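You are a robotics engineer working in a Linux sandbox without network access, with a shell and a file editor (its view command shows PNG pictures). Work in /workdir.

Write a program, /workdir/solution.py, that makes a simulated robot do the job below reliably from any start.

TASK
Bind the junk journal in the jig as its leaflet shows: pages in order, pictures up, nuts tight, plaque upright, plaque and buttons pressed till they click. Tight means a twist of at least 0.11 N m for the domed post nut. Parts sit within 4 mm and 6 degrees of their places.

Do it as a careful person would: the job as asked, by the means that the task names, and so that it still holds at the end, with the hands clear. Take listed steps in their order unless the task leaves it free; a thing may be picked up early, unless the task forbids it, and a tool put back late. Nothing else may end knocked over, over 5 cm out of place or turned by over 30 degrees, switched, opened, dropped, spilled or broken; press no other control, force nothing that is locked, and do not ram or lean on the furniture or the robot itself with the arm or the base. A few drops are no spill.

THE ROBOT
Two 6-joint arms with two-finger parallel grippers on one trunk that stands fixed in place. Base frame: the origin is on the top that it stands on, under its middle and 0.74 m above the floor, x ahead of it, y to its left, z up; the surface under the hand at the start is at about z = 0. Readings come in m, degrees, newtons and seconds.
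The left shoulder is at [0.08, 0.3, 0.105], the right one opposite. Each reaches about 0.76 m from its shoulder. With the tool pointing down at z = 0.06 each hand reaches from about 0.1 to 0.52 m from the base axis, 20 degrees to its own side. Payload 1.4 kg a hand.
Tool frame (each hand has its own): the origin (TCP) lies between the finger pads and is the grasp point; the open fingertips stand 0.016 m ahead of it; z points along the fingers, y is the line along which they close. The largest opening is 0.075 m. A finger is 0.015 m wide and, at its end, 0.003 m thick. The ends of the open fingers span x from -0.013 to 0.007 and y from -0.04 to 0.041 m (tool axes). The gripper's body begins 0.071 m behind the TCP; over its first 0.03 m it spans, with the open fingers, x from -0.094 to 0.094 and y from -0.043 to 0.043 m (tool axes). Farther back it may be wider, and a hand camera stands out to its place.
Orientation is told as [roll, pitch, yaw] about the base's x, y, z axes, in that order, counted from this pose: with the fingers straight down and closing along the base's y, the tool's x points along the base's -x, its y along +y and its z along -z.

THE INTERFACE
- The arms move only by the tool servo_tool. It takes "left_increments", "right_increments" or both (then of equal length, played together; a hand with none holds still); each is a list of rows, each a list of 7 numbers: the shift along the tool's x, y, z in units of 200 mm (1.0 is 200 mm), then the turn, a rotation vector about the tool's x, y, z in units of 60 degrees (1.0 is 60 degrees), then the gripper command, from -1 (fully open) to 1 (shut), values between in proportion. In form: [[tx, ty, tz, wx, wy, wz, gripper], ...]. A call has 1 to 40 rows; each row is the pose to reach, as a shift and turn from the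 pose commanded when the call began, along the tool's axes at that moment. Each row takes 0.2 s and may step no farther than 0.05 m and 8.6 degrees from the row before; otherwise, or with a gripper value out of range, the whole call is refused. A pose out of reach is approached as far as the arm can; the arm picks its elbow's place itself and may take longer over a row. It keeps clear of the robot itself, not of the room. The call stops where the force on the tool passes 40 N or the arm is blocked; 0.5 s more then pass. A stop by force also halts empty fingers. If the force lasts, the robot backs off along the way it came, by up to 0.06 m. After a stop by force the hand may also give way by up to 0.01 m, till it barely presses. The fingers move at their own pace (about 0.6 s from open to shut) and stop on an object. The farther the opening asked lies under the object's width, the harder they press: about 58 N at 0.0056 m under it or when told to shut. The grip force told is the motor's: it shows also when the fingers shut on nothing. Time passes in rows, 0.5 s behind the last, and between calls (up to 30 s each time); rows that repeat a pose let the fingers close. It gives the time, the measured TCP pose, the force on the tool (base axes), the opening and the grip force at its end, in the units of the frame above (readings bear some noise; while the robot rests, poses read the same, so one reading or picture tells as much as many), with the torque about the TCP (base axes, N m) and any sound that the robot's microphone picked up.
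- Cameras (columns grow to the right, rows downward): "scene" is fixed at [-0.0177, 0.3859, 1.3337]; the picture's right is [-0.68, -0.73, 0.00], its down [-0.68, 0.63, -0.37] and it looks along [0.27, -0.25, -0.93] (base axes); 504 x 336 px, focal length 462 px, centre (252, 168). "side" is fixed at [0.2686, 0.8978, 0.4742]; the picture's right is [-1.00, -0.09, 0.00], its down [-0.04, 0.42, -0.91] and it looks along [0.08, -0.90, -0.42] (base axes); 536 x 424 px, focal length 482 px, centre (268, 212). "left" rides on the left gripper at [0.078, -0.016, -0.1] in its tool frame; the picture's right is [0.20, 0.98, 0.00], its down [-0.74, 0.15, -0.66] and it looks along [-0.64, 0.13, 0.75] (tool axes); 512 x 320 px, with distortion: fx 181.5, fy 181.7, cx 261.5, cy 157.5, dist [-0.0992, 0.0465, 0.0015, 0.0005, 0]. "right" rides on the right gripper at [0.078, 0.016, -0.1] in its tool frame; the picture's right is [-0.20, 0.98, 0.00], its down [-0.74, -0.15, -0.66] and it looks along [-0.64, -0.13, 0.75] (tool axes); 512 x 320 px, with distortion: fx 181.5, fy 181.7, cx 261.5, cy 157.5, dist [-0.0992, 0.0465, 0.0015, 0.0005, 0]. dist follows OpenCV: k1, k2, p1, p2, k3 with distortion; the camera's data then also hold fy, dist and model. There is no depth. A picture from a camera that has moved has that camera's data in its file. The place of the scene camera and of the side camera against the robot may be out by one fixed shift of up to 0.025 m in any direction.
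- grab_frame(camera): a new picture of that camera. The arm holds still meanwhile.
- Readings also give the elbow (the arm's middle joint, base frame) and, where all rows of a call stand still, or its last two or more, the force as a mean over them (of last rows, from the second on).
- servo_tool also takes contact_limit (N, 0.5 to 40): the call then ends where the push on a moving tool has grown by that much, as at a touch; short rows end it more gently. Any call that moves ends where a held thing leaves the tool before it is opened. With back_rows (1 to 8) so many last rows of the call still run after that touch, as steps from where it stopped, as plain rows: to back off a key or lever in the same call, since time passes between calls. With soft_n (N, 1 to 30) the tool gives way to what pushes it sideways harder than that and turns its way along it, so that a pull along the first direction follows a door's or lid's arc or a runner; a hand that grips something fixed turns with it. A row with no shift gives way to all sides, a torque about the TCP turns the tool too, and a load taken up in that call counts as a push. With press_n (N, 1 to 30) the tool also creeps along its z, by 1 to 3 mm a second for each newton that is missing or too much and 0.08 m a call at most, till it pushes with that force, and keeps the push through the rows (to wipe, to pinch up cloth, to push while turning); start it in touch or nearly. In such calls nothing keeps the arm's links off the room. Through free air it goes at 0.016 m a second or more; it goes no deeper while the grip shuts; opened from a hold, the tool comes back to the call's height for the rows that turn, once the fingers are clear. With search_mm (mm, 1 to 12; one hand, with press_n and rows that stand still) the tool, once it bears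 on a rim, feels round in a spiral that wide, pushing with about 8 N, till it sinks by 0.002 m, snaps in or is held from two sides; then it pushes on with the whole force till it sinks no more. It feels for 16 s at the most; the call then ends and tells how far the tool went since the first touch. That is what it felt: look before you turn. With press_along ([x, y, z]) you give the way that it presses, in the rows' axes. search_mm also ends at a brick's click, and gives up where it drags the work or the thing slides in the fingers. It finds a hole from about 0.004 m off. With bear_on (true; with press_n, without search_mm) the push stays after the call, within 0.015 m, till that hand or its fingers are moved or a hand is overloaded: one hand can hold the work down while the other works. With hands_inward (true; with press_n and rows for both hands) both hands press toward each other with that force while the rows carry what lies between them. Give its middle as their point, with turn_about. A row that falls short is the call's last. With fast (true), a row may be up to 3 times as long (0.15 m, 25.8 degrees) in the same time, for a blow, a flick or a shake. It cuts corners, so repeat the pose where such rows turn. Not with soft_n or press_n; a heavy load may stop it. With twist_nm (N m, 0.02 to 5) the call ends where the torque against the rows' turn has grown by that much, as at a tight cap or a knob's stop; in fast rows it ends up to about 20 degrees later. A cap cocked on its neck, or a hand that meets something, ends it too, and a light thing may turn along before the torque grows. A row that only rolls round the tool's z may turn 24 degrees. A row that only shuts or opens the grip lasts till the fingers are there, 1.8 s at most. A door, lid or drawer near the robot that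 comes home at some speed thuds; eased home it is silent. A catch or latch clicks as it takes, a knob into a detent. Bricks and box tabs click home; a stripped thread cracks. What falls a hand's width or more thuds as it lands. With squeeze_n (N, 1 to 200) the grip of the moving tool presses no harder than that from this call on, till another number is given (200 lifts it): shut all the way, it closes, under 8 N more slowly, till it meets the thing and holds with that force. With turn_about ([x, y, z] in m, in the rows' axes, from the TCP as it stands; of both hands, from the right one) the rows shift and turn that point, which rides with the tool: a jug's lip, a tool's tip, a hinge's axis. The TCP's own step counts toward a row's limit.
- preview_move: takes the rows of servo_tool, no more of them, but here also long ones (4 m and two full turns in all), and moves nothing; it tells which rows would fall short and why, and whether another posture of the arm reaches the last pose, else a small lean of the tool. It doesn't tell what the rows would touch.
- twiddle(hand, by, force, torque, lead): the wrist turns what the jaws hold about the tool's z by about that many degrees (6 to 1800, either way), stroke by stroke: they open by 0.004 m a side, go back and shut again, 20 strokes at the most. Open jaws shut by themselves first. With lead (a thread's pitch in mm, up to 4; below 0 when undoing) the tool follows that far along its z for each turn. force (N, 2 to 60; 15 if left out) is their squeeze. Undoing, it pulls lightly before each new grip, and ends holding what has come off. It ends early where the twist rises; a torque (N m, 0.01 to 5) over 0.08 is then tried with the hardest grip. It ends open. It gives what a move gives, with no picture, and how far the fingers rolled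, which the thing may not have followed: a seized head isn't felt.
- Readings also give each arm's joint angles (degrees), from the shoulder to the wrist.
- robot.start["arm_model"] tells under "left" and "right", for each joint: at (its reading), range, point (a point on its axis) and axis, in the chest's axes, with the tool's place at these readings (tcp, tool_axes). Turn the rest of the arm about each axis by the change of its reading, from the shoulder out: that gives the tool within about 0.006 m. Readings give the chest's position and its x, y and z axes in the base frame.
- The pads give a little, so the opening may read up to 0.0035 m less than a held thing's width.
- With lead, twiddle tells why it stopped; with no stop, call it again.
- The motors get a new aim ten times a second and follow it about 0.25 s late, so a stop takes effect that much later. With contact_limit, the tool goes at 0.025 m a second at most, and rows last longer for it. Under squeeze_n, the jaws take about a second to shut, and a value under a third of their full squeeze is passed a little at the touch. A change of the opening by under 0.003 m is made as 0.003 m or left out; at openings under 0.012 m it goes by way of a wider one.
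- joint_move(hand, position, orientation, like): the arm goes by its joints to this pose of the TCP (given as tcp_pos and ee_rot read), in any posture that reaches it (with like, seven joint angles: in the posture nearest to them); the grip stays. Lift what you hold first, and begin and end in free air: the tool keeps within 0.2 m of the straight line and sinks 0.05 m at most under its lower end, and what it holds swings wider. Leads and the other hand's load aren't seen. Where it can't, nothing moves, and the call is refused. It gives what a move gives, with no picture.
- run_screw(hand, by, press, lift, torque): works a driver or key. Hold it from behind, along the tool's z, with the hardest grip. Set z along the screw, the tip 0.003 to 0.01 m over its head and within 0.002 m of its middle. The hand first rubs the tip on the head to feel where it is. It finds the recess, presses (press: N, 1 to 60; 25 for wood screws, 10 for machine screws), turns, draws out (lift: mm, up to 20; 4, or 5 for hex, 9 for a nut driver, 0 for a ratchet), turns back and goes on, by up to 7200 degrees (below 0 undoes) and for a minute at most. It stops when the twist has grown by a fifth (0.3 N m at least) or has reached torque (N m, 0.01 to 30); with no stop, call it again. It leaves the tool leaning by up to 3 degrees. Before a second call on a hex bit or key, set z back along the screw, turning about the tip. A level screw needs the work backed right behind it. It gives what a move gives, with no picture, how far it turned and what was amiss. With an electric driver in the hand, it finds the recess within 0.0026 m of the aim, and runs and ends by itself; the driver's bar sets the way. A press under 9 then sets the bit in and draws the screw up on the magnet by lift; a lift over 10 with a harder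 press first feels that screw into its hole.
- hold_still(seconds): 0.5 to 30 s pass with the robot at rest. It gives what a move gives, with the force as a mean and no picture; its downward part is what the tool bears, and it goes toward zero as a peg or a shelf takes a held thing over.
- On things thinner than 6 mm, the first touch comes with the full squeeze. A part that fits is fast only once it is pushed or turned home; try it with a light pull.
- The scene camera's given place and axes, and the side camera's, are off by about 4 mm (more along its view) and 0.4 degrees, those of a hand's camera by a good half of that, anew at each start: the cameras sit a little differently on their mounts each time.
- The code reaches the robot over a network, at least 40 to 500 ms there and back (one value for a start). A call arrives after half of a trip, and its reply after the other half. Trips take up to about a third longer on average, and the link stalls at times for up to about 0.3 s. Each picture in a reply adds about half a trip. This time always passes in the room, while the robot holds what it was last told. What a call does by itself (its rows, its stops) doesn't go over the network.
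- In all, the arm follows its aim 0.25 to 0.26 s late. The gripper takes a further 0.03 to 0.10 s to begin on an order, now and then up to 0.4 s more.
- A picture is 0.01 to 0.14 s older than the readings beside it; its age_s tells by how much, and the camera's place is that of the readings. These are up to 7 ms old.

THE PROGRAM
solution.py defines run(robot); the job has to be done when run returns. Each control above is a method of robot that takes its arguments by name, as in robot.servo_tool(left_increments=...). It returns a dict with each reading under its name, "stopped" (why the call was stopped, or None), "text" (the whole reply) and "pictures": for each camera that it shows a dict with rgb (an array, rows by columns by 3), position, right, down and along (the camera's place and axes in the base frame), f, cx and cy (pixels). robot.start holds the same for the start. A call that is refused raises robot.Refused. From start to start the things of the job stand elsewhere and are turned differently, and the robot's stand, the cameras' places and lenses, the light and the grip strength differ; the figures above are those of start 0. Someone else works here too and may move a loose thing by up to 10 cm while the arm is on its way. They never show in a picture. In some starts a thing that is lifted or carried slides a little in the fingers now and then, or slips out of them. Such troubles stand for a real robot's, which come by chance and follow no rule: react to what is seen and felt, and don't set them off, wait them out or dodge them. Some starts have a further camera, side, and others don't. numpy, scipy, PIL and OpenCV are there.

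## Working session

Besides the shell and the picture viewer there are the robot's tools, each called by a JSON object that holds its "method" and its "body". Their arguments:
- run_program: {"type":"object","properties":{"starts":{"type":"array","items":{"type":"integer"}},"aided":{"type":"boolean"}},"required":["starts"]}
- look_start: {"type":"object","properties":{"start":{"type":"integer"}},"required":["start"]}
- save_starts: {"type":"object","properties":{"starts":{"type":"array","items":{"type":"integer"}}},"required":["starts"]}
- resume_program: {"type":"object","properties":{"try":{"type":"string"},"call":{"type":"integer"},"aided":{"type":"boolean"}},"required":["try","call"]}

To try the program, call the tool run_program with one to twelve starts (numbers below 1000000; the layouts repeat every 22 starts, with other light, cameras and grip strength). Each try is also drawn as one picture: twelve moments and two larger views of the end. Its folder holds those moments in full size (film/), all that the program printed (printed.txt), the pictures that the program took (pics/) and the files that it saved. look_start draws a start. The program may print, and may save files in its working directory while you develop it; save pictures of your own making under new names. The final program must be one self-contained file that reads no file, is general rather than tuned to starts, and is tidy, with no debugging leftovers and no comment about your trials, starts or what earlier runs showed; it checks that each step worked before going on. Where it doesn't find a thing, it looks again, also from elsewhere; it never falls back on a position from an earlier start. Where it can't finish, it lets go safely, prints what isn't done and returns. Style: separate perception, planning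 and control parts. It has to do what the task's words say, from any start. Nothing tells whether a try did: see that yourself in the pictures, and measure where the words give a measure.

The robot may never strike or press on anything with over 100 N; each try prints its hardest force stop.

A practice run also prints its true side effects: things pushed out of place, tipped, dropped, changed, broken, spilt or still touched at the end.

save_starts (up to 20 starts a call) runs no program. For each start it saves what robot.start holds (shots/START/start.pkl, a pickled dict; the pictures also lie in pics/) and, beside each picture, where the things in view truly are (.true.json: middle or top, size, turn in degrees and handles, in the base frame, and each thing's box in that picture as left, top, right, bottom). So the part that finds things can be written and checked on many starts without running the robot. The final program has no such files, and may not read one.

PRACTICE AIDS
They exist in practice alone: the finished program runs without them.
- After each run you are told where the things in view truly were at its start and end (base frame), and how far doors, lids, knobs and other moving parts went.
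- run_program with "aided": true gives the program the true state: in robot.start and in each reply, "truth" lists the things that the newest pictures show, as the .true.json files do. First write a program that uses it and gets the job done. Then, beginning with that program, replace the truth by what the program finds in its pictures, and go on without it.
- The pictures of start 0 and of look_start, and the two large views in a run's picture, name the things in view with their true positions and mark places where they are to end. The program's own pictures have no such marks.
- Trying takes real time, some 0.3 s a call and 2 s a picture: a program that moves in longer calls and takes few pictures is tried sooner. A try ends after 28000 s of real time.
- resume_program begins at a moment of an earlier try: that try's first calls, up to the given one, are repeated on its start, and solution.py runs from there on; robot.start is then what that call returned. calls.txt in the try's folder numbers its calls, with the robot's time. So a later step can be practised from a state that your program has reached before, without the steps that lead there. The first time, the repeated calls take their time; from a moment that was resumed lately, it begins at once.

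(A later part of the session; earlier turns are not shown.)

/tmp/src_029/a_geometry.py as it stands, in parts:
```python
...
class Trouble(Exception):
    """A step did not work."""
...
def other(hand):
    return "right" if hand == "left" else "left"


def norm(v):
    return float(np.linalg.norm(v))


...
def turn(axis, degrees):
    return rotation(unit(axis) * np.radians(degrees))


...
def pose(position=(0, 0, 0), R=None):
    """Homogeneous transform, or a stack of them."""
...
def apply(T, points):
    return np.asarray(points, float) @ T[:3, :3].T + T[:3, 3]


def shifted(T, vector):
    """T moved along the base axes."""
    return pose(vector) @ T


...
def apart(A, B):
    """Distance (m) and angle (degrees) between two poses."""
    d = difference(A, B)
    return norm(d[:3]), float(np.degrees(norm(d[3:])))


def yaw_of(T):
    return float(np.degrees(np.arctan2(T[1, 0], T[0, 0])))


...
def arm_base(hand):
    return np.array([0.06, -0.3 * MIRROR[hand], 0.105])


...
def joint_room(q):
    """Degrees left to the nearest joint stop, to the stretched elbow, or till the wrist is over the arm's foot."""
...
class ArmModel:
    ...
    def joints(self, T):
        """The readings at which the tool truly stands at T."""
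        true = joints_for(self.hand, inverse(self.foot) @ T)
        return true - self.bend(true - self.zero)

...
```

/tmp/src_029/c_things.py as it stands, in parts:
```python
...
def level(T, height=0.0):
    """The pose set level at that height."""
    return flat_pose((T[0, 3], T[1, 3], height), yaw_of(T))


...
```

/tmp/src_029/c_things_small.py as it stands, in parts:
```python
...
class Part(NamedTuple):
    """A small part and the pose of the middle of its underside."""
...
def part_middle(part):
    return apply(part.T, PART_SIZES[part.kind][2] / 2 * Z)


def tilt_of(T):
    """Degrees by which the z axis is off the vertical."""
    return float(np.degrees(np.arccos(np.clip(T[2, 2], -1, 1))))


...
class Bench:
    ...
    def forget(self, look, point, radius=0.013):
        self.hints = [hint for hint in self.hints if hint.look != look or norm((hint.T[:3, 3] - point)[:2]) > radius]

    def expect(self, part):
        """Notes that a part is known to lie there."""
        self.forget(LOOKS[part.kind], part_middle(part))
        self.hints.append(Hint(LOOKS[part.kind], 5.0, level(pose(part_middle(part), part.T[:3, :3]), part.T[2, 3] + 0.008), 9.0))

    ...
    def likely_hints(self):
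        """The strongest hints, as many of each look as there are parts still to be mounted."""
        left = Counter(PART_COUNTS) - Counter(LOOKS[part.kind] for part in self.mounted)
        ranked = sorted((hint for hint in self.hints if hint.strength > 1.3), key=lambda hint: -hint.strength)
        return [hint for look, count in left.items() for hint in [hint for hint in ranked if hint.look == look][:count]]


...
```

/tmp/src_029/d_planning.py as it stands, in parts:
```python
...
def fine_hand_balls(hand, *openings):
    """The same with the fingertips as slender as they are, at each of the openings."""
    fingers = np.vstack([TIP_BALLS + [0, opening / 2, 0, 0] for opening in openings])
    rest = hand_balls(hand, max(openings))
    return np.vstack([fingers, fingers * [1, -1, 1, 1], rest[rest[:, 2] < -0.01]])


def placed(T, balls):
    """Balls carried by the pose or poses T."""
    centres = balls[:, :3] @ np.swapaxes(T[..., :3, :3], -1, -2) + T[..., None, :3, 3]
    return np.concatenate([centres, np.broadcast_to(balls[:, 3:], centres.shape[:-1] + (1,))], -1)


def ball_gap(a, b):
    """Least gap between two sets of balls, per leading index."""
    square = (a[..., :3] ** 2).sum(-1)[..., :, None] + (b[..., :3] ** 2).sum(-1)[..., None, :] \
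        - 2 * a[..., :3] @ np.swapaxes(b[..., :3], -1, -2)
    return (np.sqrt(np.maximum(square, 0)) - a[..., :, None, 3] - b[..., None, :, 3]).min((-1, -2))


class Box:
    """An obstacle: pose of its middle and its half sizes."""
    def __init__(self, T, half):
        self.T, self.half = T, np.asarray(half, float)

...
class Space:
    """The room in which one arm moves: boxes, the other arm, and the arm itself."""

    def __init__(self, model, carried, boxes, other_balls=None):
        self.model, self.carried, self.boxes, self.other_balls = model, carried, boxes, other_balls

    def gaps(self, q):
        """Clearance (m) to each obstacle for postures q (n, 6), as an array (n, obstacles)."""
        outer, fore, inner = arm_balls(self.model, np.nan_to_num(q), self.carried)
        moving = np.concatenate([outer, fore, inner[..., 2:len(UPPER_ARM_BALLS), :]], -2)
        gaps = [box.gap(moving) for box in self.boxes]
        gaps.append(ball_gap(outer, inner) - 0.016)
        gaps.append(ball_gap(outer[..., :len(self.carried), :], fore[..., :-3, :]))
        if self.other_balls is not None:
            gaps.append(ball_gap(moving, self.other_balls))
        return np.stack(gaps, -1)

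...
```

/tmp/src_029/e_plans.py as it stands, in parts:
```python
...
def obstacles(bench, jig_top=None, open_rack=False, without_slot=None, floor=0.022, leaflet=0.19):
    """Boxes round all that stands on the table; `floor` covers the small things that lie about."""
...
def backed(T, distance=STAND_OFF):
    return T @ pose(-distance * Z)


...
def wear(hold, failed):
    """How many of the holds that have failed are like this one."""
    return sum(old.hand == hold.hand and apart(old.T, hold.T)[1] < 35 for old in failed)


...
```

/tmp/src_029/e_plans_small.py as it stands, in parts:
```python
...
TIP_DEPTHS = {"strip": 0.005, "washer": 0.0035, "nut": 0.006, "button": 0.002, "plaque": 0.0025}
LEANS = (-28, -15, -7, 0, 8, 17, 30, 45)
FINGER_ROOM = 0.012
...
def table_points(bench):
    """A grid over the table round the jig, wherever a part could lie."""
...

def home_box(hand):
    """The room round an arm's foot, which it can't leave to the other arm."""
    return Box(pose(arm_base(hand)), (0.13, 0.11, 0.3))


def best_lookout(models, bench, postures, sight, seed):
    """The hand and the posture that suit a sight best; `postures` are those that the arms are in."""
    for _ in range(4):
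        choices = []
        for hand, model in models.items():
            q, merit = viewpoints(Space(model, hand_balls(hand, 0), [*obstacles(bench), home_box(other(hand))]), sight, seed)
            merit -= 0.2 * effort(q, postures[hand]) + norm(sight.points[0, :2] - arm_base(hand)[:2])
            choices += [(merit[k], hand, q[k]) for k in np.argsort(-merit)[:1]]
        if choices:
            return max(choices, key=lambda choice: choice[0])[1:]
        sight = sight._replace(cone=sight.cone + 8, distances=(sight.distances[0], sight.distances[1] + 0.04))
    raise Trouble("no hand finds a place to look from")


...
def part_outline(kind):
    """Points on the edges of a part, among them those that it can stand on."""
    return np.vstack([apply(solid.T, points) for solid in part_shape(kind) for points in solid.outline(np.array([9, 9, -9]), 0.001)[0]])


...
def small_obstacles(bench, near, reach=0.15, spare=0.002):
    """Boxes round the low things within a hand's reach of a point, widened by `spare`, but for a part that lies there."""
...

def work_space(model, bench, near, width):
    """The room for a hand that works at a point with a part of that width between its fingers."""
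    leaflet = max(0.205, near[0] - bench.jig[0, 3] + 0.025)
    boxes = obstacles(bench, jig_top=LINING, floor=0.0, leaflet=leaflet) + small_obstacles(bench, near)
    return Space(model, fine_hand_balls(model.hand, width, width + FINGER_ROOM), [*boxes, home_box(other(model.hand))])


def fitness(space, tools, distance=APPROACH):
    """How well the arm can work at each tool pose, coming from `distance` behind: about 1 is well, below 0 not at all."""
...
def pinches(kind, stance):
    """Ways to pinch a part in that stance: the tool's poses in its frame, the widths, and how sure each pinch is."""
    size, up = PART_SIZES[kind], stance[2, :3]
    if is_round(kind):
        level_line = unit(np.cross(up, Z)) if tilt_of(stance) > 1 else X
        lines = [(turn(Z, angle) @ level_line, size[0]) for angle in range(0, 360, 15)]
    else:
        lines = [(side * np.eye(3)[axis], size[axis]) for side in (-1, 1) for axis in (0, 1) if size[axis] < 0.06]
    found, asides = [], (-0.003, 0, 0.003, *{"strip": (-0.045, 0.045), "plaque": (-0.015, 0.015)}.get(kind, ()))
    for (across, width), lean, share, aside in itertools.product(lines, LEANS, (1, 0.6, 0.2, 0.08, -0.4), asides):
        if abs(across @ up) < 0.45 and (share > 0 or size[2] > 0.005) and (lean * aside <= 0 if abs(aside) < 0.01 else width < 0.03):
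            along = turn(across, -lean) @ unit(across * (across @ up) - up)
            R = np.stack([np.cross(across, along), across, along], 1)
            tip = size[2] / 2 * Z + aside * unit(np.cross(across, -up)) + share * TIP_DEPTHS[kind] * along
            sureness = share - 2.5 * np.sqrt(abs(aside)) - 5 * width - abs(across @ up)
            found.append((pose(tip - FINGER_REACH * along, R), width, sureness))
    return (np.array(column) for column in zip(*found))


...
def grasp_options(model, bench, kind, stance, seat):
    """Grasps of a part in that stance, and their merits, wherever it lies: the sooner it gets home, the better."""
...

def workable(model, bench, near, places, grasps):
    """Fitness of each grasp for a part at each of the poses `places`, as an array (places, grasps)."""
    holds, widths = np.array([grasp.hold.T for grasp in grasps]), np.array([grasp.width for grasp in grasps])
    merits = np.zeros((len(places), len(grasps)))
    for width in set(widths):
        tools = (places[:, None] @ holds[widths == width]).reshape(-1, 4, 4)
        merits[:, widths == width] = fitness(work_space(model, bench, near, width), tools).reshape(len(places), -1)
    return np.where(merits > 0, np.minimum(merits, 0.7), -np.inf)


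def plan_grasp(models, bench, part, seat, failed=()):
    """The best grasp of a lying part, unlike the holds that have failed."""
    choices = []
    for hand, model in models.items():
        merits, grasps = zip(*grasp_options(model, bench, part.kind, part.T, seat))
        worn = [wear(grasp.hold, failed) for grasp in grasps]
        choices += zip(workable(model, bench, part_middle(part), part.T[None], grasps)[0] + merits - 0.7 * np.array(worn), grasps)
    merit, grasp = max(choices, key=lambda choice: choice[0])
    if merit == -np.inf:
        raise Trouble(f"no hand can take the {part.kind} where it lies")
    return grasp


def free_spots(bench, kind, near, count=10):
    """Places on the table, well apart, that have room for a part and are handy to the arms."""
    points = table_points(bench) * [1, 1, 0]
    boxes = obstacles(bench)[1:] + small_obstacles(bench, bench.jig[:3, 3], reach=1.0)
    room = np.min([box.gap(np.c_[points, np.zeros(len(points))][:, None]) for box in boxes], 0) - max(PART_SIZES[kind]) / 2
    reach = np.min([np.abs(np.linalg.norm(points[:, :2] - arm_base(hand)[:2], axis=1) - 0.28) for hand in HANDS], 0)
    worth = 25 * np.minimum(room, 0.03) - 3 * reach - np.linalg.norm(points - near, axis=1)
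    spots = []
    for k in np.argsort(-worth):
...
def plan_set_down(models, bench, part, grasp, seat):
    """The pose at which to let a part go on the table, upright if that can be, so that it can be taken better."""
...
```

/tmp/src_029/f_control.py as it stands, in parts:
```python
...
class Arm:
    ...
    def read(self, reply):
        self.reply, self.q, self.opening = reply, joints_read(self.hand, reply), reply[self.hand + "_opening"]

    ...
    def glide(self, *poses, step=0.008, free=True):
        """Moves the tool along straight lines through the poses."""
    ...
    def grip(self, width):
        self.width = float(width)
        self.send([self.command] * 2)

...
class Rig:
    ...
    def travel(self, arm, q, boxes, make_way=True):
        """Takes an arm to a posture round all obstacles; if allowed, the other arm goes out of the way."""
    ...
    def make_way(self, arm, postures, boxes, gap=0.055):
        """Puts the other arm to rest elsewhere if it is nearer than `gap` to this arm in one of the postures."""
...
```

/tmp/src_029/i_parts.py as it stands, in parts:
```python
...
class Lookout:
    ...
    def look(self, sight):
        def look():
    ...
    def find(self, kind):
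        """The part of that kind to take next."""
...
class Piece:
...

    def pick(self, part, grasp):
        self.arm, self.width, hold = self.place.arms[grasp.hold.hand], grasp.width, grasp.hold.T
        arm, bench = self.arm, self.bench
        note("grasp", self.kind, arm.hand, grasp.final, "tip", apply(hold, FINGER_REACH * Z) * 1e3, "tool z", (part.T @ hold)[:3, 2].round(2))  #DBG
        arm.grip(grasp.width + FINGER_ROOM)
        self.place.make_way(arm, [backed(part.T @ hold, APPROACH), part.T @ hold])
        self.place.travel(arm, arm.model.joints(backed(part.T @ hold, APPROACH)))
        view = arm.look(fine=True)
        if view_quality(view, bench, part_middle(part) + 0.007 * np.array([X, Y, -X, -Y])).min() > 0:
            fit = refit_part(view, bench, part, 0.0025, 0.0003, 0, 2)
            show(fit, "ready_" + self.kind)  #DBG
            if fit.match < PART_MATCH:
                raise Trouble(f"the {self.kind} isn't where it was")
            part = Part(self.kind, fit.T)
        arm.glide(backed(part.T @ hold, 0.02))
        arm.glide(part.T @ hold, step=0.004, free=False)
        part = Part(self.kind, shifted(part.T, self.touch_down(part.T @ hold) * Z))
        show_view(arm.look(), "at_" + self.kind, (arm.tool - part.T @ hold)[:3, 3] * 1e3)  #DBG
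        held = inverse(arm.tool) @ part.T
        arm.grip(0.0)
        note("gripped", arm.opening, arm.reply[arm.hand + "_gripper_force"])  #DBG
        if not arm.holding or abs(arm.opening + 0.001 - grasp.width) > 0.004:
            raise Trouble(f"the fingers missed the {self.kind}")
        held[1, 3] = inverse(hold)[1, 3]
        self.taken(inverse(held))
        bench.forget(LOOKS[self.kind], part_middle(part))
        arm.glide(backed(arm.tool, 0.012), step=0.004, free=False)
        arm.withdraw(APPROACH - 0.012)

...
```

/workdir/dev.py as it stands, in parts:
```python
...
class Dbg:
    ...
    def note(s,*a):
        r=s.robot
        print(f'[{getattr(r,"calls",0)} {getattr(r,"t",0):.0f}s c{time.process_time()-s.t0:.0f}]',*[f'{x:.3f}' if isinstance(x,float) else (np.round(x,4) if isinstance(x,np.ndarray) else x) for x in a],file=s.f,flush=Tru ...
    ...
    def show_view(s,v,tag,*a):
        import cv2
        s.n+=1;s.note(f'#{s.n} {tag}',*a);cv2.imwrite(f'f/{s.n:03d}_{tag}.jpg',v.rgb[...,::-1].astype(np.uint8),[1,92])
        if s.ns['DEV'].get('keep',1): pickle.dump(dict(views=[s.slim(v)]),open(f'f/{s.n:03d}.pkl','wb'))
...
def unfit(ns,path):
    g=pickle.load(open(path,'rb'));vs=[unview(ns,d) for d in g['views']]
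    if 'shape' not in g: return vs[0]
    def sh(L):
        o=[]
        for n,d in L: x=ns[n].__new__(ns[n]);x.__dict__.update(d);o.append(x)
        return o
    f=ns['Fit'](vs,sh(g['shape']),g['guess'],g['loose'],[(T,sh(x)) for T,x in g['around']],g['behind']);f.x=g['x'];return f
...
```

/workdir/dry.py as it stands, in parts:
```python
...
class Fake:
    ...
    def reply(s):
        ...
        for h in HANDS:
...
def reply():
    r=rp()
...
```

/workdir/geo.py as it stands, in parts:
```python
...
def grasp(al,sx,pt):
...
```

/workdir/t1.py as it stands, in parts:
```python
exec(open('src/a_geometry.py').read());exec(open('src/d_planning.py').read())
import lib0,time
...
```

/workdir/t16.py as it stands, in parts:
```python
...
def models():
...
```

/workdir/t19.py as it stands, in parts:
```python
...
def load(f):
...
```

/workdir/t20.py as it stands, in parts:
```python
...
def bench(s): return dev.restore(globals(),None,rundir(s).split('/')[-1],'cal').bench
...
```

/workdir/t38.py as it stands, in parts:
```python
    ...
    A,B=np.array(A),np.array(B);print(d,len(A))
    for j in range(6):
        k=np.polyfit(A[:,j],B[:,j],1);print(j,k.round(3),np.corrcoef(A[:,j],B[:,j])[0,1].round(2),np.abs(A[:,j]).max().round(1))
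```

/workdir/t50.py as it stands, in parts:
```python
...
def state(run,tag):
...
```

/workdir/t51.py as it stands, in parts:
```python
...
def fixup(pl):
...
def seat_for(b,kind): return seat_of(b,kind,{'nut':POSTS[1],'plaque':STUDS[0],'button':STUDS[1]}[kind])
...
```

```bash
cd /workdir; python - <<'E'
import re
def sub(f,a,b,n=1):
    s=open(f).read();assert s.count(a)>=1,(f,a);assert n==0 or s.count(a)==n,(f,a,s.count(a));open(f,'w').write(s.replace(a,b))
f='src/d_planning.py'
sub(f,'''    def __init__(self, model, carried, boxes, other_balls=None):
        self.model, self.carried, self.boxes, self.other_balls = model, carried, boxes, other_balls
''','''    def __init__(self, model, carried, boxes, other_balls=None, own_gap=0.016):
        self.model, self.carried, self.boxes, self.other_balls, self.own_gap = model, carried, boxes, other_balls, own_gap
''')
sub(f,"ball_gap(outer, inner) - 0.016","ball_gap(outer, inner) - self.own_gap")
f='src/e_plans_small.py'
sub(f,"LEANS = (-28, -15, -7, 0, 8, 17, 30, 45)","LEANS = (-45, -28, -21, -15, -7, 0, 8, 17, 30, 45, 56)")
sub(f,'''def home_box(hand):
    """The room round an arm's foot, which it can't leave to the other arm."""
    return Box(pose(arm_base(hand)), (0.13, 0.11, 0.3))''','''def home_box(hand, tight=False):
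    """The room round an arm's foot that it needs for itself; `tight` is the least, when it leans out of the way."""
    return Box(pose(arm_base(hand)), (0.045, 0.045, 0.1) if tight else (0.13, 0.11, 0.3))''')
sub(f,'''def work_space(model, bench, near, width):
    """The room for a hand that works at a point with a part of that width between its fingers."""
    leaflet = max(0.205, near[0] - bench.jig[0, 3] + 0.025)
    boxes = obstacles(bench, jig_top=LINING, floor=0.0, leaflet=leaflet) + small_obstacles(bench, near)
    return Space(model, fine_hand_balls(model.hand, width, width + FINGER_ROOM), [*boxes, home_box(other(model.hand))])''',
'''def work_space(model, bench, near, width, tight=False):
    """The room for a hand that works at a point with a part of that width between its fingers; `tight` spares little."""
    leaflet = max(0.205, near[0] - bench.jig[0, 3] + 0.025)
    boxes = [*obstacles(bench, jig_top=LINING, floor=0.0, leaflet=leaflet), home_box(other(model.hand), tight),
             *small_obstacles(bench, near, spare=0.0 if tight else 0.002)]
    return Space(model, fine_hand_balls(model.hand, width, width + FINGER_ROOM), boxes, own_gap=0.009 if tight else 0.016)''')
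sub(f,'''    found, asides = [], (-0.003, 0, 0.003, *{"strip": (-0.045, 0.045), "plaque": (-0.015, 0.015)}.get(kind, ()))
    for (across, width), lean, share, aside in itertools.product(lines, LEANS, (1, 0.6, 0.2, 0.08, -0.4), asides):
        if abs(across @ up) < 0.45 and (share > 0 or size[2] > 0.005) and (lean * aside <= 0 if abs(aside) < 0.01 else width < 0.03):
''','''    found, asides = [], (-0.003, 0, 0.003, *{"strip": (-0.045, 0.045), "plaque": (-0.015, 0.015)}.get(kind, ()))
    shares = (1, 0.7, 0.4) if tilt_of(stance) > 45 else (1, 0.6, 0.2, -0.4 if size[2] > 0.005 else 0.08)
    for (across, width), lean, share, aside in itertools.product(lines, LEANS, shares, asides):
        if abs(across @ up) < 0.45 and (lean * aside <= 0 if abs(aside) < 0.01 else width < 0.03):
''')
sub(f,"def workable(model, bench, near, places, grasps):","def workable(model, bench, near, places, grasps, tight=False):")
sub(f,"fitness(work_space(model, bench, near, width), tools)","fitness(work_space(model, bench, near, width, tight), tools)")
sub(f,'''    choices = []
    for hand, model in models.items():
        merits, grasps = zip(*grasp_options(model, bench, part.kind, part.T, seat))
        worn = [wear(grasp.hold, failed) for grasp in grasps]
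        choices += zip(workable(model, bench, part_middle(part), part.T[None], grasps)[0] + merits - 0.7 * np.array(worn), grasps)
''','''    choices = []
    for model in models.values():
        merits, grasps = zip(*grasp_options(model, bench, part.kind, part.T, seat))
        merits -= 0.7 * np.array([wear(grasp.hold, failed) for grasp in grasps])
        for tight in (False, True):
            choices += zip(workable(model, bench, part_middle(part), part.T[None], grasps, tight)[0] + merits - 1.5 * tight, grasps)
''')
E
cat > t53.py <<'E'
from t51 import *
def chain(pl,b,part):
    M=pl.rig.models;kind=part.kind;seat=seat_for(b,kind);t=''
    for it in range(4):
        try: g=plan_grasp(M,b,part,seat)
        except Trouble: return t+'NOGRASP'
        tool=part.T@g.hold.T;tip=apply(g.hold.T,.016*Z)
        t+=f'[{g.hold.hand[0]} z{tool[:3,2].round(2)} tip{(tip*1e3).round(1)} w{g.width}'
        if g.final: return t+' FINAL]'
        try: T=plan_set_down(M,b,part,g,seat)
        except Trouble: return t+'NODOWN'
        t+=f'>t{tilt_of(T):.0f} {T[:2,3].round(2)}]';part=Part(kind,level(T) if tilt_of(T)<45 else T)
    return t+'LONG'
if __name__=='__main__':
    pl,b=state('029_start61','p4');t0=time.time()
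    for n in(163,168):
        part=Part('nut',dev.unfit(globals(),f'runs/029_start61/f/{n}.pkl').T);b.forget('brass',part_middle(part),.08);print(chain(pl,b,part),time.time()-t0)
    for lay,run,kind,T in sum((pickle.load(open(f'/tmp/bad{k}.pkl','rb')) for k in(0,1)),[]):
        pl,b=state(run,'p4');fixup(pl);b.hints=[h for h in b.likely_hints() if apart(h.T,T)[0]>.04]
        print(lay,kind,T[:2,3].round(3),chain(pl,b,Part(kind,T)),flush=True)
E
export OPENBLAS_NUM_THREADS=1; time python t53.py
```

```text
[l z[-0.47  0.   -0.88] tip[ 3.7 -0.  13.7] w0.02>t90 [0.26 0.42]][l z[ 0.61 -0.36 -0.71] tip[ 4.2 -0.   4.5] w0.02>t15 [0.24 0.46]][l z[ 0.  0. -1.] tip[0.  0.  2.8] w0.02 FINAL] 7.504137754440308
NOGRASP 7.673864364624023
0 plaque [0.119 0.286] NOGRASP
0 plaque [0.14  0.303] [l z[-0.09  0.24 -0.97] tip[ 0.  14.6  2.6] w0.024 FINAL]
6 button [ 0.343 -0.38 ] [r z[ 0.  0. -1.] tip[0.  0.  1.5] w0.02 FINAL]
10 button [0.119 0.348] [l z[-0.   -0.26 -0.97] tip[-0.1  0.3  2.3] w0.02 FINAL]
18 button [ 0.46  -0.052] NOGRASP
20 button [0.392 0.001] [l z[ 0.  0. -1.] tip[0.  0.  1.5] w0.02 FINAL]
3 button [0.144 0.315] NOGRASP
3 plaque [0.403 0.475] NOGRASP
7 button [ 0.201 -0.214] [r z[ 0.  0. -1.] tip[0.  0.  1.5] w0.02 FINAL]
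7 button [ 0.137 -0.256] NOGRASP
7 button [ 0.128 -0.323] NOGRASP
9 plaque [0.138 0.323] NOGRASP
15 plaque [ 0.141 -0.313] NOGRASP
17 nut [0.12  0.355] NOGRASP
17 nut [0.116 0.338] NOGRASP
21 button [0.217 0.175] [l z[ 0.  0. -1.] tip[0.  0.  1.5] w0.02 FINAL]
real	0m36.057s
user	0m35.018s
sys	0m0.593s
```

```bash
cd /workdir; cat > t54.py <<'E'
from t51 import *
B=sum((pickle.load(open(f'/tmp/bad{k}.pkl','rb')) for k in(0,1)),[])
for i in [int(a) for a in sys.argv[1:]]:
    lay,run,kind,T=B[i];pl,b=state(run,'p4');fixup(pl);b.hints=[h for h in b.likely_hints() if apart(h.T,T)[0]>.04]
    part=Part(kind,T);print(lay,kind,T[:2,3].round(3),round(yaw_of(T)))
    for hand,model in pl.rig.models.items():
        merits,grasps=zip(*grasp_options(model,b,kind,T,seat_for(b,kind)))
        for w in set(g.width for g in grasps):
            holds=np.array([g.hold.T for g in grasps if g.width==w]);tools=T@holds
            q=model.joints(tools);room=np.minimum(joint_room(q),(np.nan_to_num(q[:,2])-25)/2)
            sp=work_space(model,b,part_middle(part),w,True);ok=room>2
            print(' ',hand,w,len(holds),ok.sum())
            if not ok.any(): continue
            G=sp.gaps(q[ok]);fit=fitness(sp,tools[ok])
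            for k in np.argsort(-G.min(1))[:3]:
                Tt=tools[ok][k];j=G[k].argmin();print('   z',Tt[:3,2].round(2),'x',Tt[:3,0].round(2),'tip',(apply(holds[ok][k],.016*Z)*1e3).round(1),'q',q[ok][k].round(),'gap',(G[k].min()*1e3).round(1),(sp.boxes[j].T[:3,3].round(2),sp.boxes[j].half.round(2)) if j<len(sp.boxes) else j-len(sp.boxes),'fit',fit[k].round(2))
E
export OPENBLAS_NUM_THREADS=1; python t54.py 4 6 7 9 11 13
```

```text
18 button [ 0.46  -0.052] -135
  left 0.02 2208 539
   z [ 0.28  0.08 -0.96] x [-0.92 -0.25 -0.29] tip [-3.1  1.8  1.6] q [ 43.  59.  38.  70. 104.  58.] gap -5.7 (array([ 0.31, -0.1 , -0.  ]), array([0.15, 0.06, 0.05])) fit -0.24
   z [ 0.28  0.08 -0.96] x [-0.92 -0.25 -0.29] tip [-2.9  1.7  2.4] q [ 43.  59.  38.  70. 104.  58.] gap -5.8 (array([ 0.31, -0.1 , -0.  ]), array([0.15, 0.06, 0.05])) fit -0.26
   z [ 0.28  0.08 -0.96] x [-0.92 -0.25 -0.29] tip [-2.7  1.6  3.1] q [ 43.  59.  38.  70. 104.  58.] gap -5.9 (array([ 0.31, -0.1 , -0.  ]), array([0.15, 0.06, 0.05])) fit -0.29
  right 0.02 2208 1008
   z [ 0.  0. -1.] x [-1. -0.  0.] tip [-2.1  2.1  4.3] q [30. 61. 36. 82. 90. 34.] gap -1.9 (array([ 0.31, -0.1 , -0.  ]), array([0.15, 0.06, 0.05])) fit -7.21
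   z [ 0.  0. -1.] x [-1. -0.  0.] tip [-2.1  2.1  3.1] q [30. 61. 37. 82. 90. 34.] gap -2.1 (array([ 0.31, -0.1 , -0.  ]), array([0.15, 0.06, 0.05])) fit -7.21
   z [ 0.  0. -1.] x [-1. -0.  0.] tip [-2.1  2.1  2.3] q [30. 61. 37. 81. 90. 34.] gap -2.2 (array([ 0.31, -0.1 , -0.  ]), array([0.15, 0.06, 0.05])) fit -7.21
3 button [0.144 0.315] -123
  left 0.02 2208 944
   z [-0.15 -0.45 -0.88] x [-0.28 -0.84  0.47] tip [-0.4 -0.1  4.2] q [-54.  -5. 147.  62.  83.  14.] gap -11.3 0 fit -1.0
   z [-0.15 -0.45 -0.88] x [-0.28 -0.84  0.47] tip [0.2 0.  3.1] q [-54.  -5. 147.  61.  83.  14.] gap -11.3 0 fit -1.0
   z [-0.15 -0.45 -0.88] x [-0.28 -0.84  0.47] tip [0.5 0.1 2.4] q [-54.  -5. 148.  61.  83.  15.] gap -11.4 0 fit -1.0
  right 0.02 2208 102
   z [-0.32  0.63 -0.71] x [ 0.32 -0.63 -0.71] tip [0.3 0.5 4.1] q [ 79.  57.  51.  29.  65. -27.] gap -0.3 (array([ 0.,  0., -1.]), array([5., 5., 1.])) fit -1.0
   z [-0.14  0.69 -0.71] x [ 0.14 -0.69 -0.71] tip [0.4 0.4 4.1] q [ 82.  51.  62.  19.  77. -13.] gap -0.3 (array([ 0.,  0., -1.]), array([5., 5., 1.])) fit -1.0
   z [-0.14  0.69 -0.71] x [ 0.14 -0.69 -0.71] tip [-1.7 -1.7  4.1] q [ 82.  52.  60.  20.  77. -13.] gap -0.5 (array([0.06, 0.3 , 0.1 ]), array([0.04, 0.04, 0.1 ])) fit -1.0
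3 plaque [0.403 0.475] 70
  left 0.024 360 204
   z [-0.11  0.04 -0.99] x [-0.93  0.34  0.12] tip [  0.  -15.1   5. ] q [-20.  37.  81.  64.  96. -42.] gap -3.8 (array([0.38, 0.58, 0.  ]), array([0.14, 0.08, 0.05])) fit -1.0
   z [ 0.  0. -1.] x [-0.94  0.35  0.  ] tip [  0. -15.   5.] q [-22.  31.  88.  57.  92. -44.] gap -5.0 (array([0.38, 0.58, 0.  ]), array([0.14, 0.08, 0.05])) fit -1.0
   z [-0.11  0.04 -0.99] x [-0.93  0.34  0.12] tip [  0.  -14.9   3.5] q [-20.  37.  81.  64.  96. -42.] gap -5.1 (array([0.44, 0.44, 0.  ]), array([0.01, 0.03, 0.01])) fit -1.0
  left 0.052 184 76
   z [ 0.25  0.66 -0.71] x [-0.25 -0.66 -0.71] tip [-0.7  0.   4.7] q [-16.   5. 132.   9. 127.  43.] gap -2.6 (array([0.44, 0.44, 0.  ]), array([0.01, 0.03, 0.01])) fit -1.0
   z [ 0.25  0.66 -0.71] x [-0.25 -0.66 -0.71] tip [2.3 0.  4.7] q [-16.   5. 131.   9. 126.  42.] gap -2.6 (array([0.44, 0.44, 0.  ]), array([0.01, 0.03, 0.01])) fit -1.0
   z [ 0.25  0.66 -0.71] x [-0.25 -0.66 -0.71] tip [3.4 0.  3.6] q [-16.   6. 132.   8. 126.  42.] gap -2.6 (array([0.38, 0.58, 0.  ]), array([0.14, 0.08, 0.05])) fit -1.0
  right 0.024 360 0
  right 0.052 184 0
7 button [ 0.137 -0.256] -61
  left 0.02 2208 243
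   z [-0.51 -0.49 -0.71] x [ 0.51  0.49 -0.71] tip [-0.1  0.5  4.1] q [ 72.  51.  60.  45.  50. -55.] gap -1.6 (array([ 0.06, -0.3 ,  0.1 ]), array([0.04, 0.04, 0.1 ])) fit -1.0
   z [-0.51 -0.49 -0.71] x [ 0.51  0.49 -0.71] tip [ 0.1 -0.3  3.2] q [ 72.  51.  60.  44.  50. -55.] gap -2.4 (array([ 0.06, -0.3 ,  0.1 ]), array([0.04, 0.04, 0.1 ])) fit -1.0
   z [-0.51 -0.49 -0.71] x [ 0.51  0.49 -0.71] tip [ 0.2 -0.8  2.7] q [ 72.  51.  60.  44.  50. -55.] gap -3.0 (array([ 0.06, -0.3 ,  0.1 ]), array([0.04, 0.04, 0.1 ])) fit -1.0
  right 0.02 2208 1196
   z [-0.12  0.   -0.99] x [-0.99  0.02  0.12] tip [0.  0.1 4.3] q [ 19. -23. 148.  59.  88.  21.] gap -2.2 0 fit -1.0
   z [-0.12  0.   -0.99] x [-0.99  0.02  0.12] tip [-0.  -0.   3.1] q [ 19. -22. 148.  59.  88.  21.] gap -2.3 0 fit -1.0
   z [-0.12  0.   -0.99] x [-0.99  0.02  0.12] tip [-0.1 -0.1  2.3] q [ 19. -22. 148.  58.  88.  21.] gap -2.4 0 fit -1.0
9 plaque [0.138 0.323] 146
  left 0.024 360 135
   z [-0.26 -0.39 -0.88] x [-0.49 -0.74  0.47] tip [  0.  -15.5   4.9] q [-48.   5. 137.  65.  84.   8.] gap -7.6 0 fit -1.0
   z [-0.26 -0.39 -0.88] x [-0.49 -0.74  0.47] tip [  0.  -14.8   3.6] q [-48.   5. 137.  64.  84.   8.] gap -8.3 0 fit -1.0
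   z [-0.26 -0.39 -0.88] x [-0.49 -0.74  0.47] tip [  0.  -14.3   2.7] q [-48.   5. 138.  64.  84.   8.] gap -8.7 0 fit -1.0
  left 0.052 184 92
   z [-0.22  0.14 -0.97] x [-0.81  0.53  0.26] tip [0.6 0.  1.6] q [  5. -20. 151.  62.  95. -27.] gap -15.1 0 fit -1.0
   z [-0.22  0.14 -0.97] x [-0.81  0.53  0.26] tip [0.4 0.  2.6] q [  5. -20. 151.  62.  95. -27.] gap -15.2 0 fit -1.0
   z [-0.22  0.14 -0.97] x [-0.81  0.53  0.26] tip [0.1 0.  3.5] q [  5. -20. 150.  62.  95. -27.] gap -15.3 0 fit -1.0
  right 0.024 360 28
   z [ 0.39  0.59 -0.71] x [-0.39 -0.59 -0.71] tip [ 0.  15.7  4.7] q [ 86.  58.  50.  36. 111.  20.] gap -38.7 (array([0.06, 0.3 , 0.1 ]), array([0.04, 0.04, 0.1 ])) fit -1.0
   z [ 0.39  0.59 -0.71] x [-0.39 -0.59 -0.71] tip [ 0.  14.6  3.6] q [ 86.  59.  50.  36. 111.  20.] gap -39.3 (array([0.06, 0.3 , 0.1 ]), array([0.04, 0.04, 0.1 ])) fit -1.0
   z [ 0.39  0.59 -0.71] x [-0.39 -0.59 -0.71] tip [ 0.  13.9  2.9] q [ 86.  59.  49.  36. 111.  20.] gap -39.7 (array([0.06, 0.3 , 0.1 ]), array([0.04, 0.04, 0.1 ])) fit -1.0
  right 0.052 184 0
17 nut [0.12  0.355] -95
  left 0.02 2208 1002
   z [ 0.06 -0.35 -0.93] x [ 0.16 -0.92  0.36] tip [ 2.1  0.6 11. ] q [-79. -11. 145.  65.  82.  22.] gap -1.2 (array([0.06, 0.3 , 0.  ]), array([0.04, 0.1 , 0.02])) fit -1.0
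   z [ 0.05 -0.25 -0.97] x [ 0.17 -0.95  0.26] tip [-0.6 -0.2 11.1] q [-77. -18. 147.  64.  84.  25.] gap -1.4 0 fit -1.0
   z [ 0.06 -0.35 -0.93] x [ 0.16 -0.92  0.36] tip [3.3 0.9 7.6] q [-78. -11. 146.  64.  82.  22.] gap -1.6 (array([0.06, 0.3 , 0.  ]), array([0.04, 0.1 , 0.02])) fit -1.0
  right 0.02 2208 59
   z [-0.35  0.75 -0.56] x [ 0.24 -0.51 -0.83] tip [-6.9 -4.   5.4] q [ 79.  62.  49.  18.  59. -24.] gap -14.5 (array([ 0.,  0., -1.]), array([5., 5., 1.])) fit -1.0
   z [-0.35  0.75 -0.56] x [ 0.24 -0.51 -0.83] tip [ 1.7  1.  10.1] q [ 78.  59.  54.  17.  58. -24.] gap -15.4 (array([0.06, 0.3 , 0.1 ]), array([0.04, 0.04, 0.1 ])) fit -1.0
   z [-0.35  0.75 -0.56] x [ 0.24 -0.51 -0.83] tip [-5.2 -3.   6.7] q [ 79.  61.  50.  18.  58. -24.] gap -16.0 (array([0.06, 0.3 , 0.1 ]), array([0.04, 0.04, 0.1 ])) fit -1.0
```

```bash
cd /workdir; python - <<'E'
def sub(f,a,b,n=1):
    s=open(f).read();assert s.count(a)>=1,(f,a);assert n==0 or s.count(a)==n,(f,a,s.count(a));open(f,'w').write(s.replace(a,b))
f='src/e_plans_small.py'
sub(f,'''    """The best grasp of a lying part, unlike the holds that have failed."""''','''    """The best grasp of a lying part, unlike the holds that have failed; None if there is none."""''')
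sub(f,'''    if merit == -np.inf:
        raise Trouble(f"no hand can take the {part.kind} where it lies")
    return grasp


def free_spots(bench, kind, near, count=10):
    """Places on the table, well apart, that have room for a part and are handy to the arms."""
    points = table_points(bench) * [1, 1, 0]
    boxes = obstacles(bench)[1:] + small_obstacles(bench, bench.jig[:3, 3], reach=1.0)
    room = np.min([box.gap(np.c_[points, np.zeros(len(points))][:, None]) for box in boxes], 0) - max(PART_SIZES[kind]) / 2
    reach = np.min([np.abs(np.linalg.norm(points[:, :2] - arm_base(hand)[:2], axis=1) - 0.28) for hand in HANDS], 0)
    worth = 25 * np.minimum(room, 0.03) - 3 * reach - np.linalg.norm(points - near, axis=1)
''','''    return grasp if merit > -np.inf else None


def elbow_room(bench, points, near):
    """For points on the table: how far the nearest thing is, but for a part at `near`, and how unhandy they are to the arms."""
    boxes = obstacles(bench)[1:] + small_obstacles(bench, near, reach=1.0)
    room = np.min([box.gap(np.append(points, 0 * points[..., :1], -1)[..., None, :]) for box in boxes], 0)
    return room, np.min([np.abs(np.linalg.norm((points - arm_base(hand))[..., :2], axis=-1) - 0.28) for hand in HANDS], 0)


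def plan_drag(models, bench, part):
    """A hand, the pose in which its shut fingers touch a part's top, and the way that takes the part into the open."""
    middle, height = part_middle(part), apply(part.T, part_outline(part.kind))[:, 2].max()
    ways = np.array([length * turn(Z, angle) @ X for length in (0.03, 0.05, 0.07) for angle in range(0, 360, 15)])
    room, reach = elbow_room(bench, middle * [1, 1, 0] + (part.T[2, 3] + 0.002) * Z + np.linspace(0, ways, 8), middle)
    worth = 25 * np.minimum(room[-1], 0.05) - 8 * reach[-1] - 200 * np.maximum(min(room[0, 0], 0.03) - room.min(0), 0)
    attitudes = Rotation.random(3000, random_state=0).as_matrix()
    tools = pose(R=attitudes[attitudes[:, 2, 2] < -0.5])
    tips = placed(tools, TIP_BALLS[:4])
    lowest = tips[np.arange(len(tips)), np.argmin(tips[..., 2], 1)]
    tools = shifted(tools, [*middle[:2], height] - lowest[:, :3] + lowest[:, 3:] * Z)
    choices = []
    for hand, model in models.items():
        space = work_space(model, bench, middle, 0.0, tight=True)
        start = fitness(space, tools, 0.03)
        for k in np.argsort(-worth)[:12] if start.max() > 0 else ():
            merits = np.minimum(start, fitness(space, shifted(tools, ways[k]), 0.03))
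            best = np.argmax(np.where(merits > 0, merits - tools[:, 2, 2], -1))
            choices += [(worth[k] + merits[best], hand, tools[best], ways[k])] * int(merits[best] > 0)
    if not choices:
        raise Trouble(f"no hand can get at the {part.kind} where it lies")
    return max(choices, key=lambda choice: choice[0])[1:]


def free_spots(bench, kind, near, count=10):
    """Places on the table, well apart, that have room for a part and are handy to the arms."""
    points = table_points(bench) * [1, 1, 0]
    room, reach = elbow_room(bench, points, bench.jig[:3, 3])
    room -= max(PART_SIZES[kind]) / 2
    worth = 25 * np.minimum(room, 0.03) - 3 * reach - np.linalg.norm(points - near, axis=1)
''')
f='src/i_parts.py'
sub(f,'''        for _ in range(4):
            self.grasp = None
            self.part = self.lookout.find(self.kind)
            self.grasp = plan_grasp(self.models, self.bench, self.part, self.seat, self.failed)
            self.pick(self.part, self.grasp)
''','''        for _ in range(6):
            self.grasp = None
            self.part = self.lookout.find(self.kind)
            self.grasp = plan_grasp(self.models, self.bench, self.part, self.seat, self.failed)
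            if self.grasp is None:
                self.drag(self.part)
                continue
            self.pick(self.part, self.grasp)
''')
sub(f,'''    def pick(self, part, grasp):''','''    def drag(self, part):
        """Draws a part that can't be grasped where it lies into the open, with shut fingers pressed on its top."""
        hand, on, way = plan_drag(self.models, self.bench, part)
        arm, pressed = self.place.arms[hand], shifted(on, -0.007 * Z)
        note("drag", hand, on[:3, 2].round(2), on[:3, 0].round(2), way)  #DBG
        arm.grip(0.0)
        self.place.make_way(arm, [backed(on, 0.03), on, shifted(on, way)])
        self.place.travel(arm, arm.model.joints(backed(on, 0.03)))
        with suppress(Stop):
            arm.glide(backed(on, 0.012), shifted(on, 0.002 * Z), pressed, step=0.003, free=False)
            show_view(arm.look(), "on_" + self.kind, arm.shortfall * 1e3, arm.reply[hand + "_wrist_force"])  #DBG
            arm.glide(shifted(pressed, way), step=0.004, free=False)
        self.bench.forget(LOOKS[self.kind], part_middle(part))
        self.bench.expect(Part(self.kind, shifted(part.T, (arm.tool - on)[:3, 3] * [1, 1, 0])))
        show_view(arm.look(), "dragged_" + self.kind, arm.shortfall * 1e3, arm.reply[hand + "_wrist_force"])  #DBG
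        arm.glide(shifted(arm.tool, 0.005 * Z), backed(shifted(arm.tool, 0.005 * Z), 0.03), free=False)

    def pick(self, part, grasp):''')
E
python - <<'E'
s=open('/workdir/t53.py').read()
s=s.replace('''        try: g=plan_grasp(M,b,part,seat)
        except Trouble: return t+'NOGRASP'
''','''        g=plan_grasp(M,b,part,seat)
        if g is None:
            try: h,on,way=plan_drag(M,b,part)
            except Trouble: return t+'NODRAG'
            t+=f'[drag {h[0]} z{on[:3,2].round(2)} {way[:2].round(2)}]';part=Part(kind,shifted(part.T,way));continue
''').replace('range(4)','range(6)')
open('/workdir/t53.py','w').write(s)
E
export OPENBLAS_NUM_THREADS=1; time python t53.py
```

```text
[l z[-0.47  0.   -0.88] tip[ 3.7 -0.  13.7] w0.02>t90 [0.26 0.42]][l z[ 0.61 -0.36 -0.71] tip[ 4.2 -0.   4.5] w0.02>t15 [0.24 0.46]][l z[ 0.  0. -1.] tip[0.  0.  2.8] w0.02 FINAL] 7.235326528549194
[drag r z[-0.12  0.77 -0.63] [0.01 0.03]][l z[ 0.03 -0.47 -0.88] tip[ 5.3 -0.   5.9] w0.02>t15 [0.3  0.44]][l z[ 0.  0. -1.] tip[0.  0.  2.8] w0.02 FINAL] 12.515161037445068
0 plaque [0.119 0.286] [drag r z[-0.24  0.71 -0.66] [0.07 0.02]][l z[-0.03 -0.14 -0.99] tip[ 0.  -0.3  1.5] w0.024 FINAL]
0 plaque [0.14  0.303] [l z[-0.09  0.24 -0.97] tip[ 0.  14.6  2.6] w0.024 FINAL]
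6 button [ 0.343 -0.38 ] [r z[ 0.  0. -1.] tip[0.  0.  1.5] w0.02 FINAL]
10 button [0.119 0.348] [l z[-0.   -0.26 -0.97] tip[-0.1  0.3  2.3] w0.02 FINAL]
18 button [ 0.46  -0.052] [drag r z[ 0.01  0.71 -0.71] [ 0.05 -0.05]][r z[ 0.25 -0.15 -0.96] tip[-0.1  0.3  2.4] w0.02 FINAL]
20 button [0.392 0.001] [l z[ 0.  0. -1.] tip[0.  0.  1.5] w0.02 FINAL]
3 button [0.144 0.315] [drag r z[-0.07  0.79 -0.61] [0.05 0.01]][l z[-0.07 -0.1  -0.99] tip[ 0.2 -0.   1.5] w0.02 FINAL]
3 plaque [0.403 0.475] [drag l z[ 0.05  0.13 -0.99] [-0.06 -0.04]][l z[ 0.  0. -1.] tip[0.  0.  1.5] w0.024 FINAL]
7 button [ 0.201 -0.214] [r z[ 0.  0. -1.] tip[0.  0.  1.5] w0.02 FINAL]
7 button [ 0.137 -0.256] [drag r z[-0.19 -0.25 -0.95] [-0.01  0.03]][r z[-0.12  0.   -0.99] tip[-0.1 -0.2  1.5] w0.02 FINAL]
7 button [ 0.128 -0.323] [drag r z[-0.41  0.32 -0.85] [ 0.06 -0.04]][r z[ 0.  0. -1.] tip[0.  0.  1.5] w0.02 FINAL]
9 plaque [0.138 0.323] [drag l z[-0.44 -0.07 -0.89] [0.06 0.03]][l z[ 0.  0. -1.] tip[0.  0.  1.5] w0.024 FINAL]
15 plaque [ 0.141 -0.313] [drag r z[-0.25 -0.17 -0.95] [ 0.06 -0.04]][r z[-0.07 -0.12 -0.99] tip[0.3 0.  1.5] w0.052 FINAL]
17 nut [0.12  0.355] [drag l z[-0.22 -0.26 -0.94] [0.04 0.06]][l z[ 0.  0. -1.] tip[0.  0.  2.8] w0.02 FINAL]
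17 nut [0.116 0.338] [drag l z[-0.18 -0.45 -0.88] [0.04 0.06]][l z[ 0.  0. -1.] tip[0.  0.  2.8] w0.02 FINAL]
21 button [0.217 0.175] [l z[ 0.  0. -1.] tip[0.  0.  1.5] w0.02 FINAL]
real	1m14.912s
user	1m13.438s
sys	0m0.685s
```

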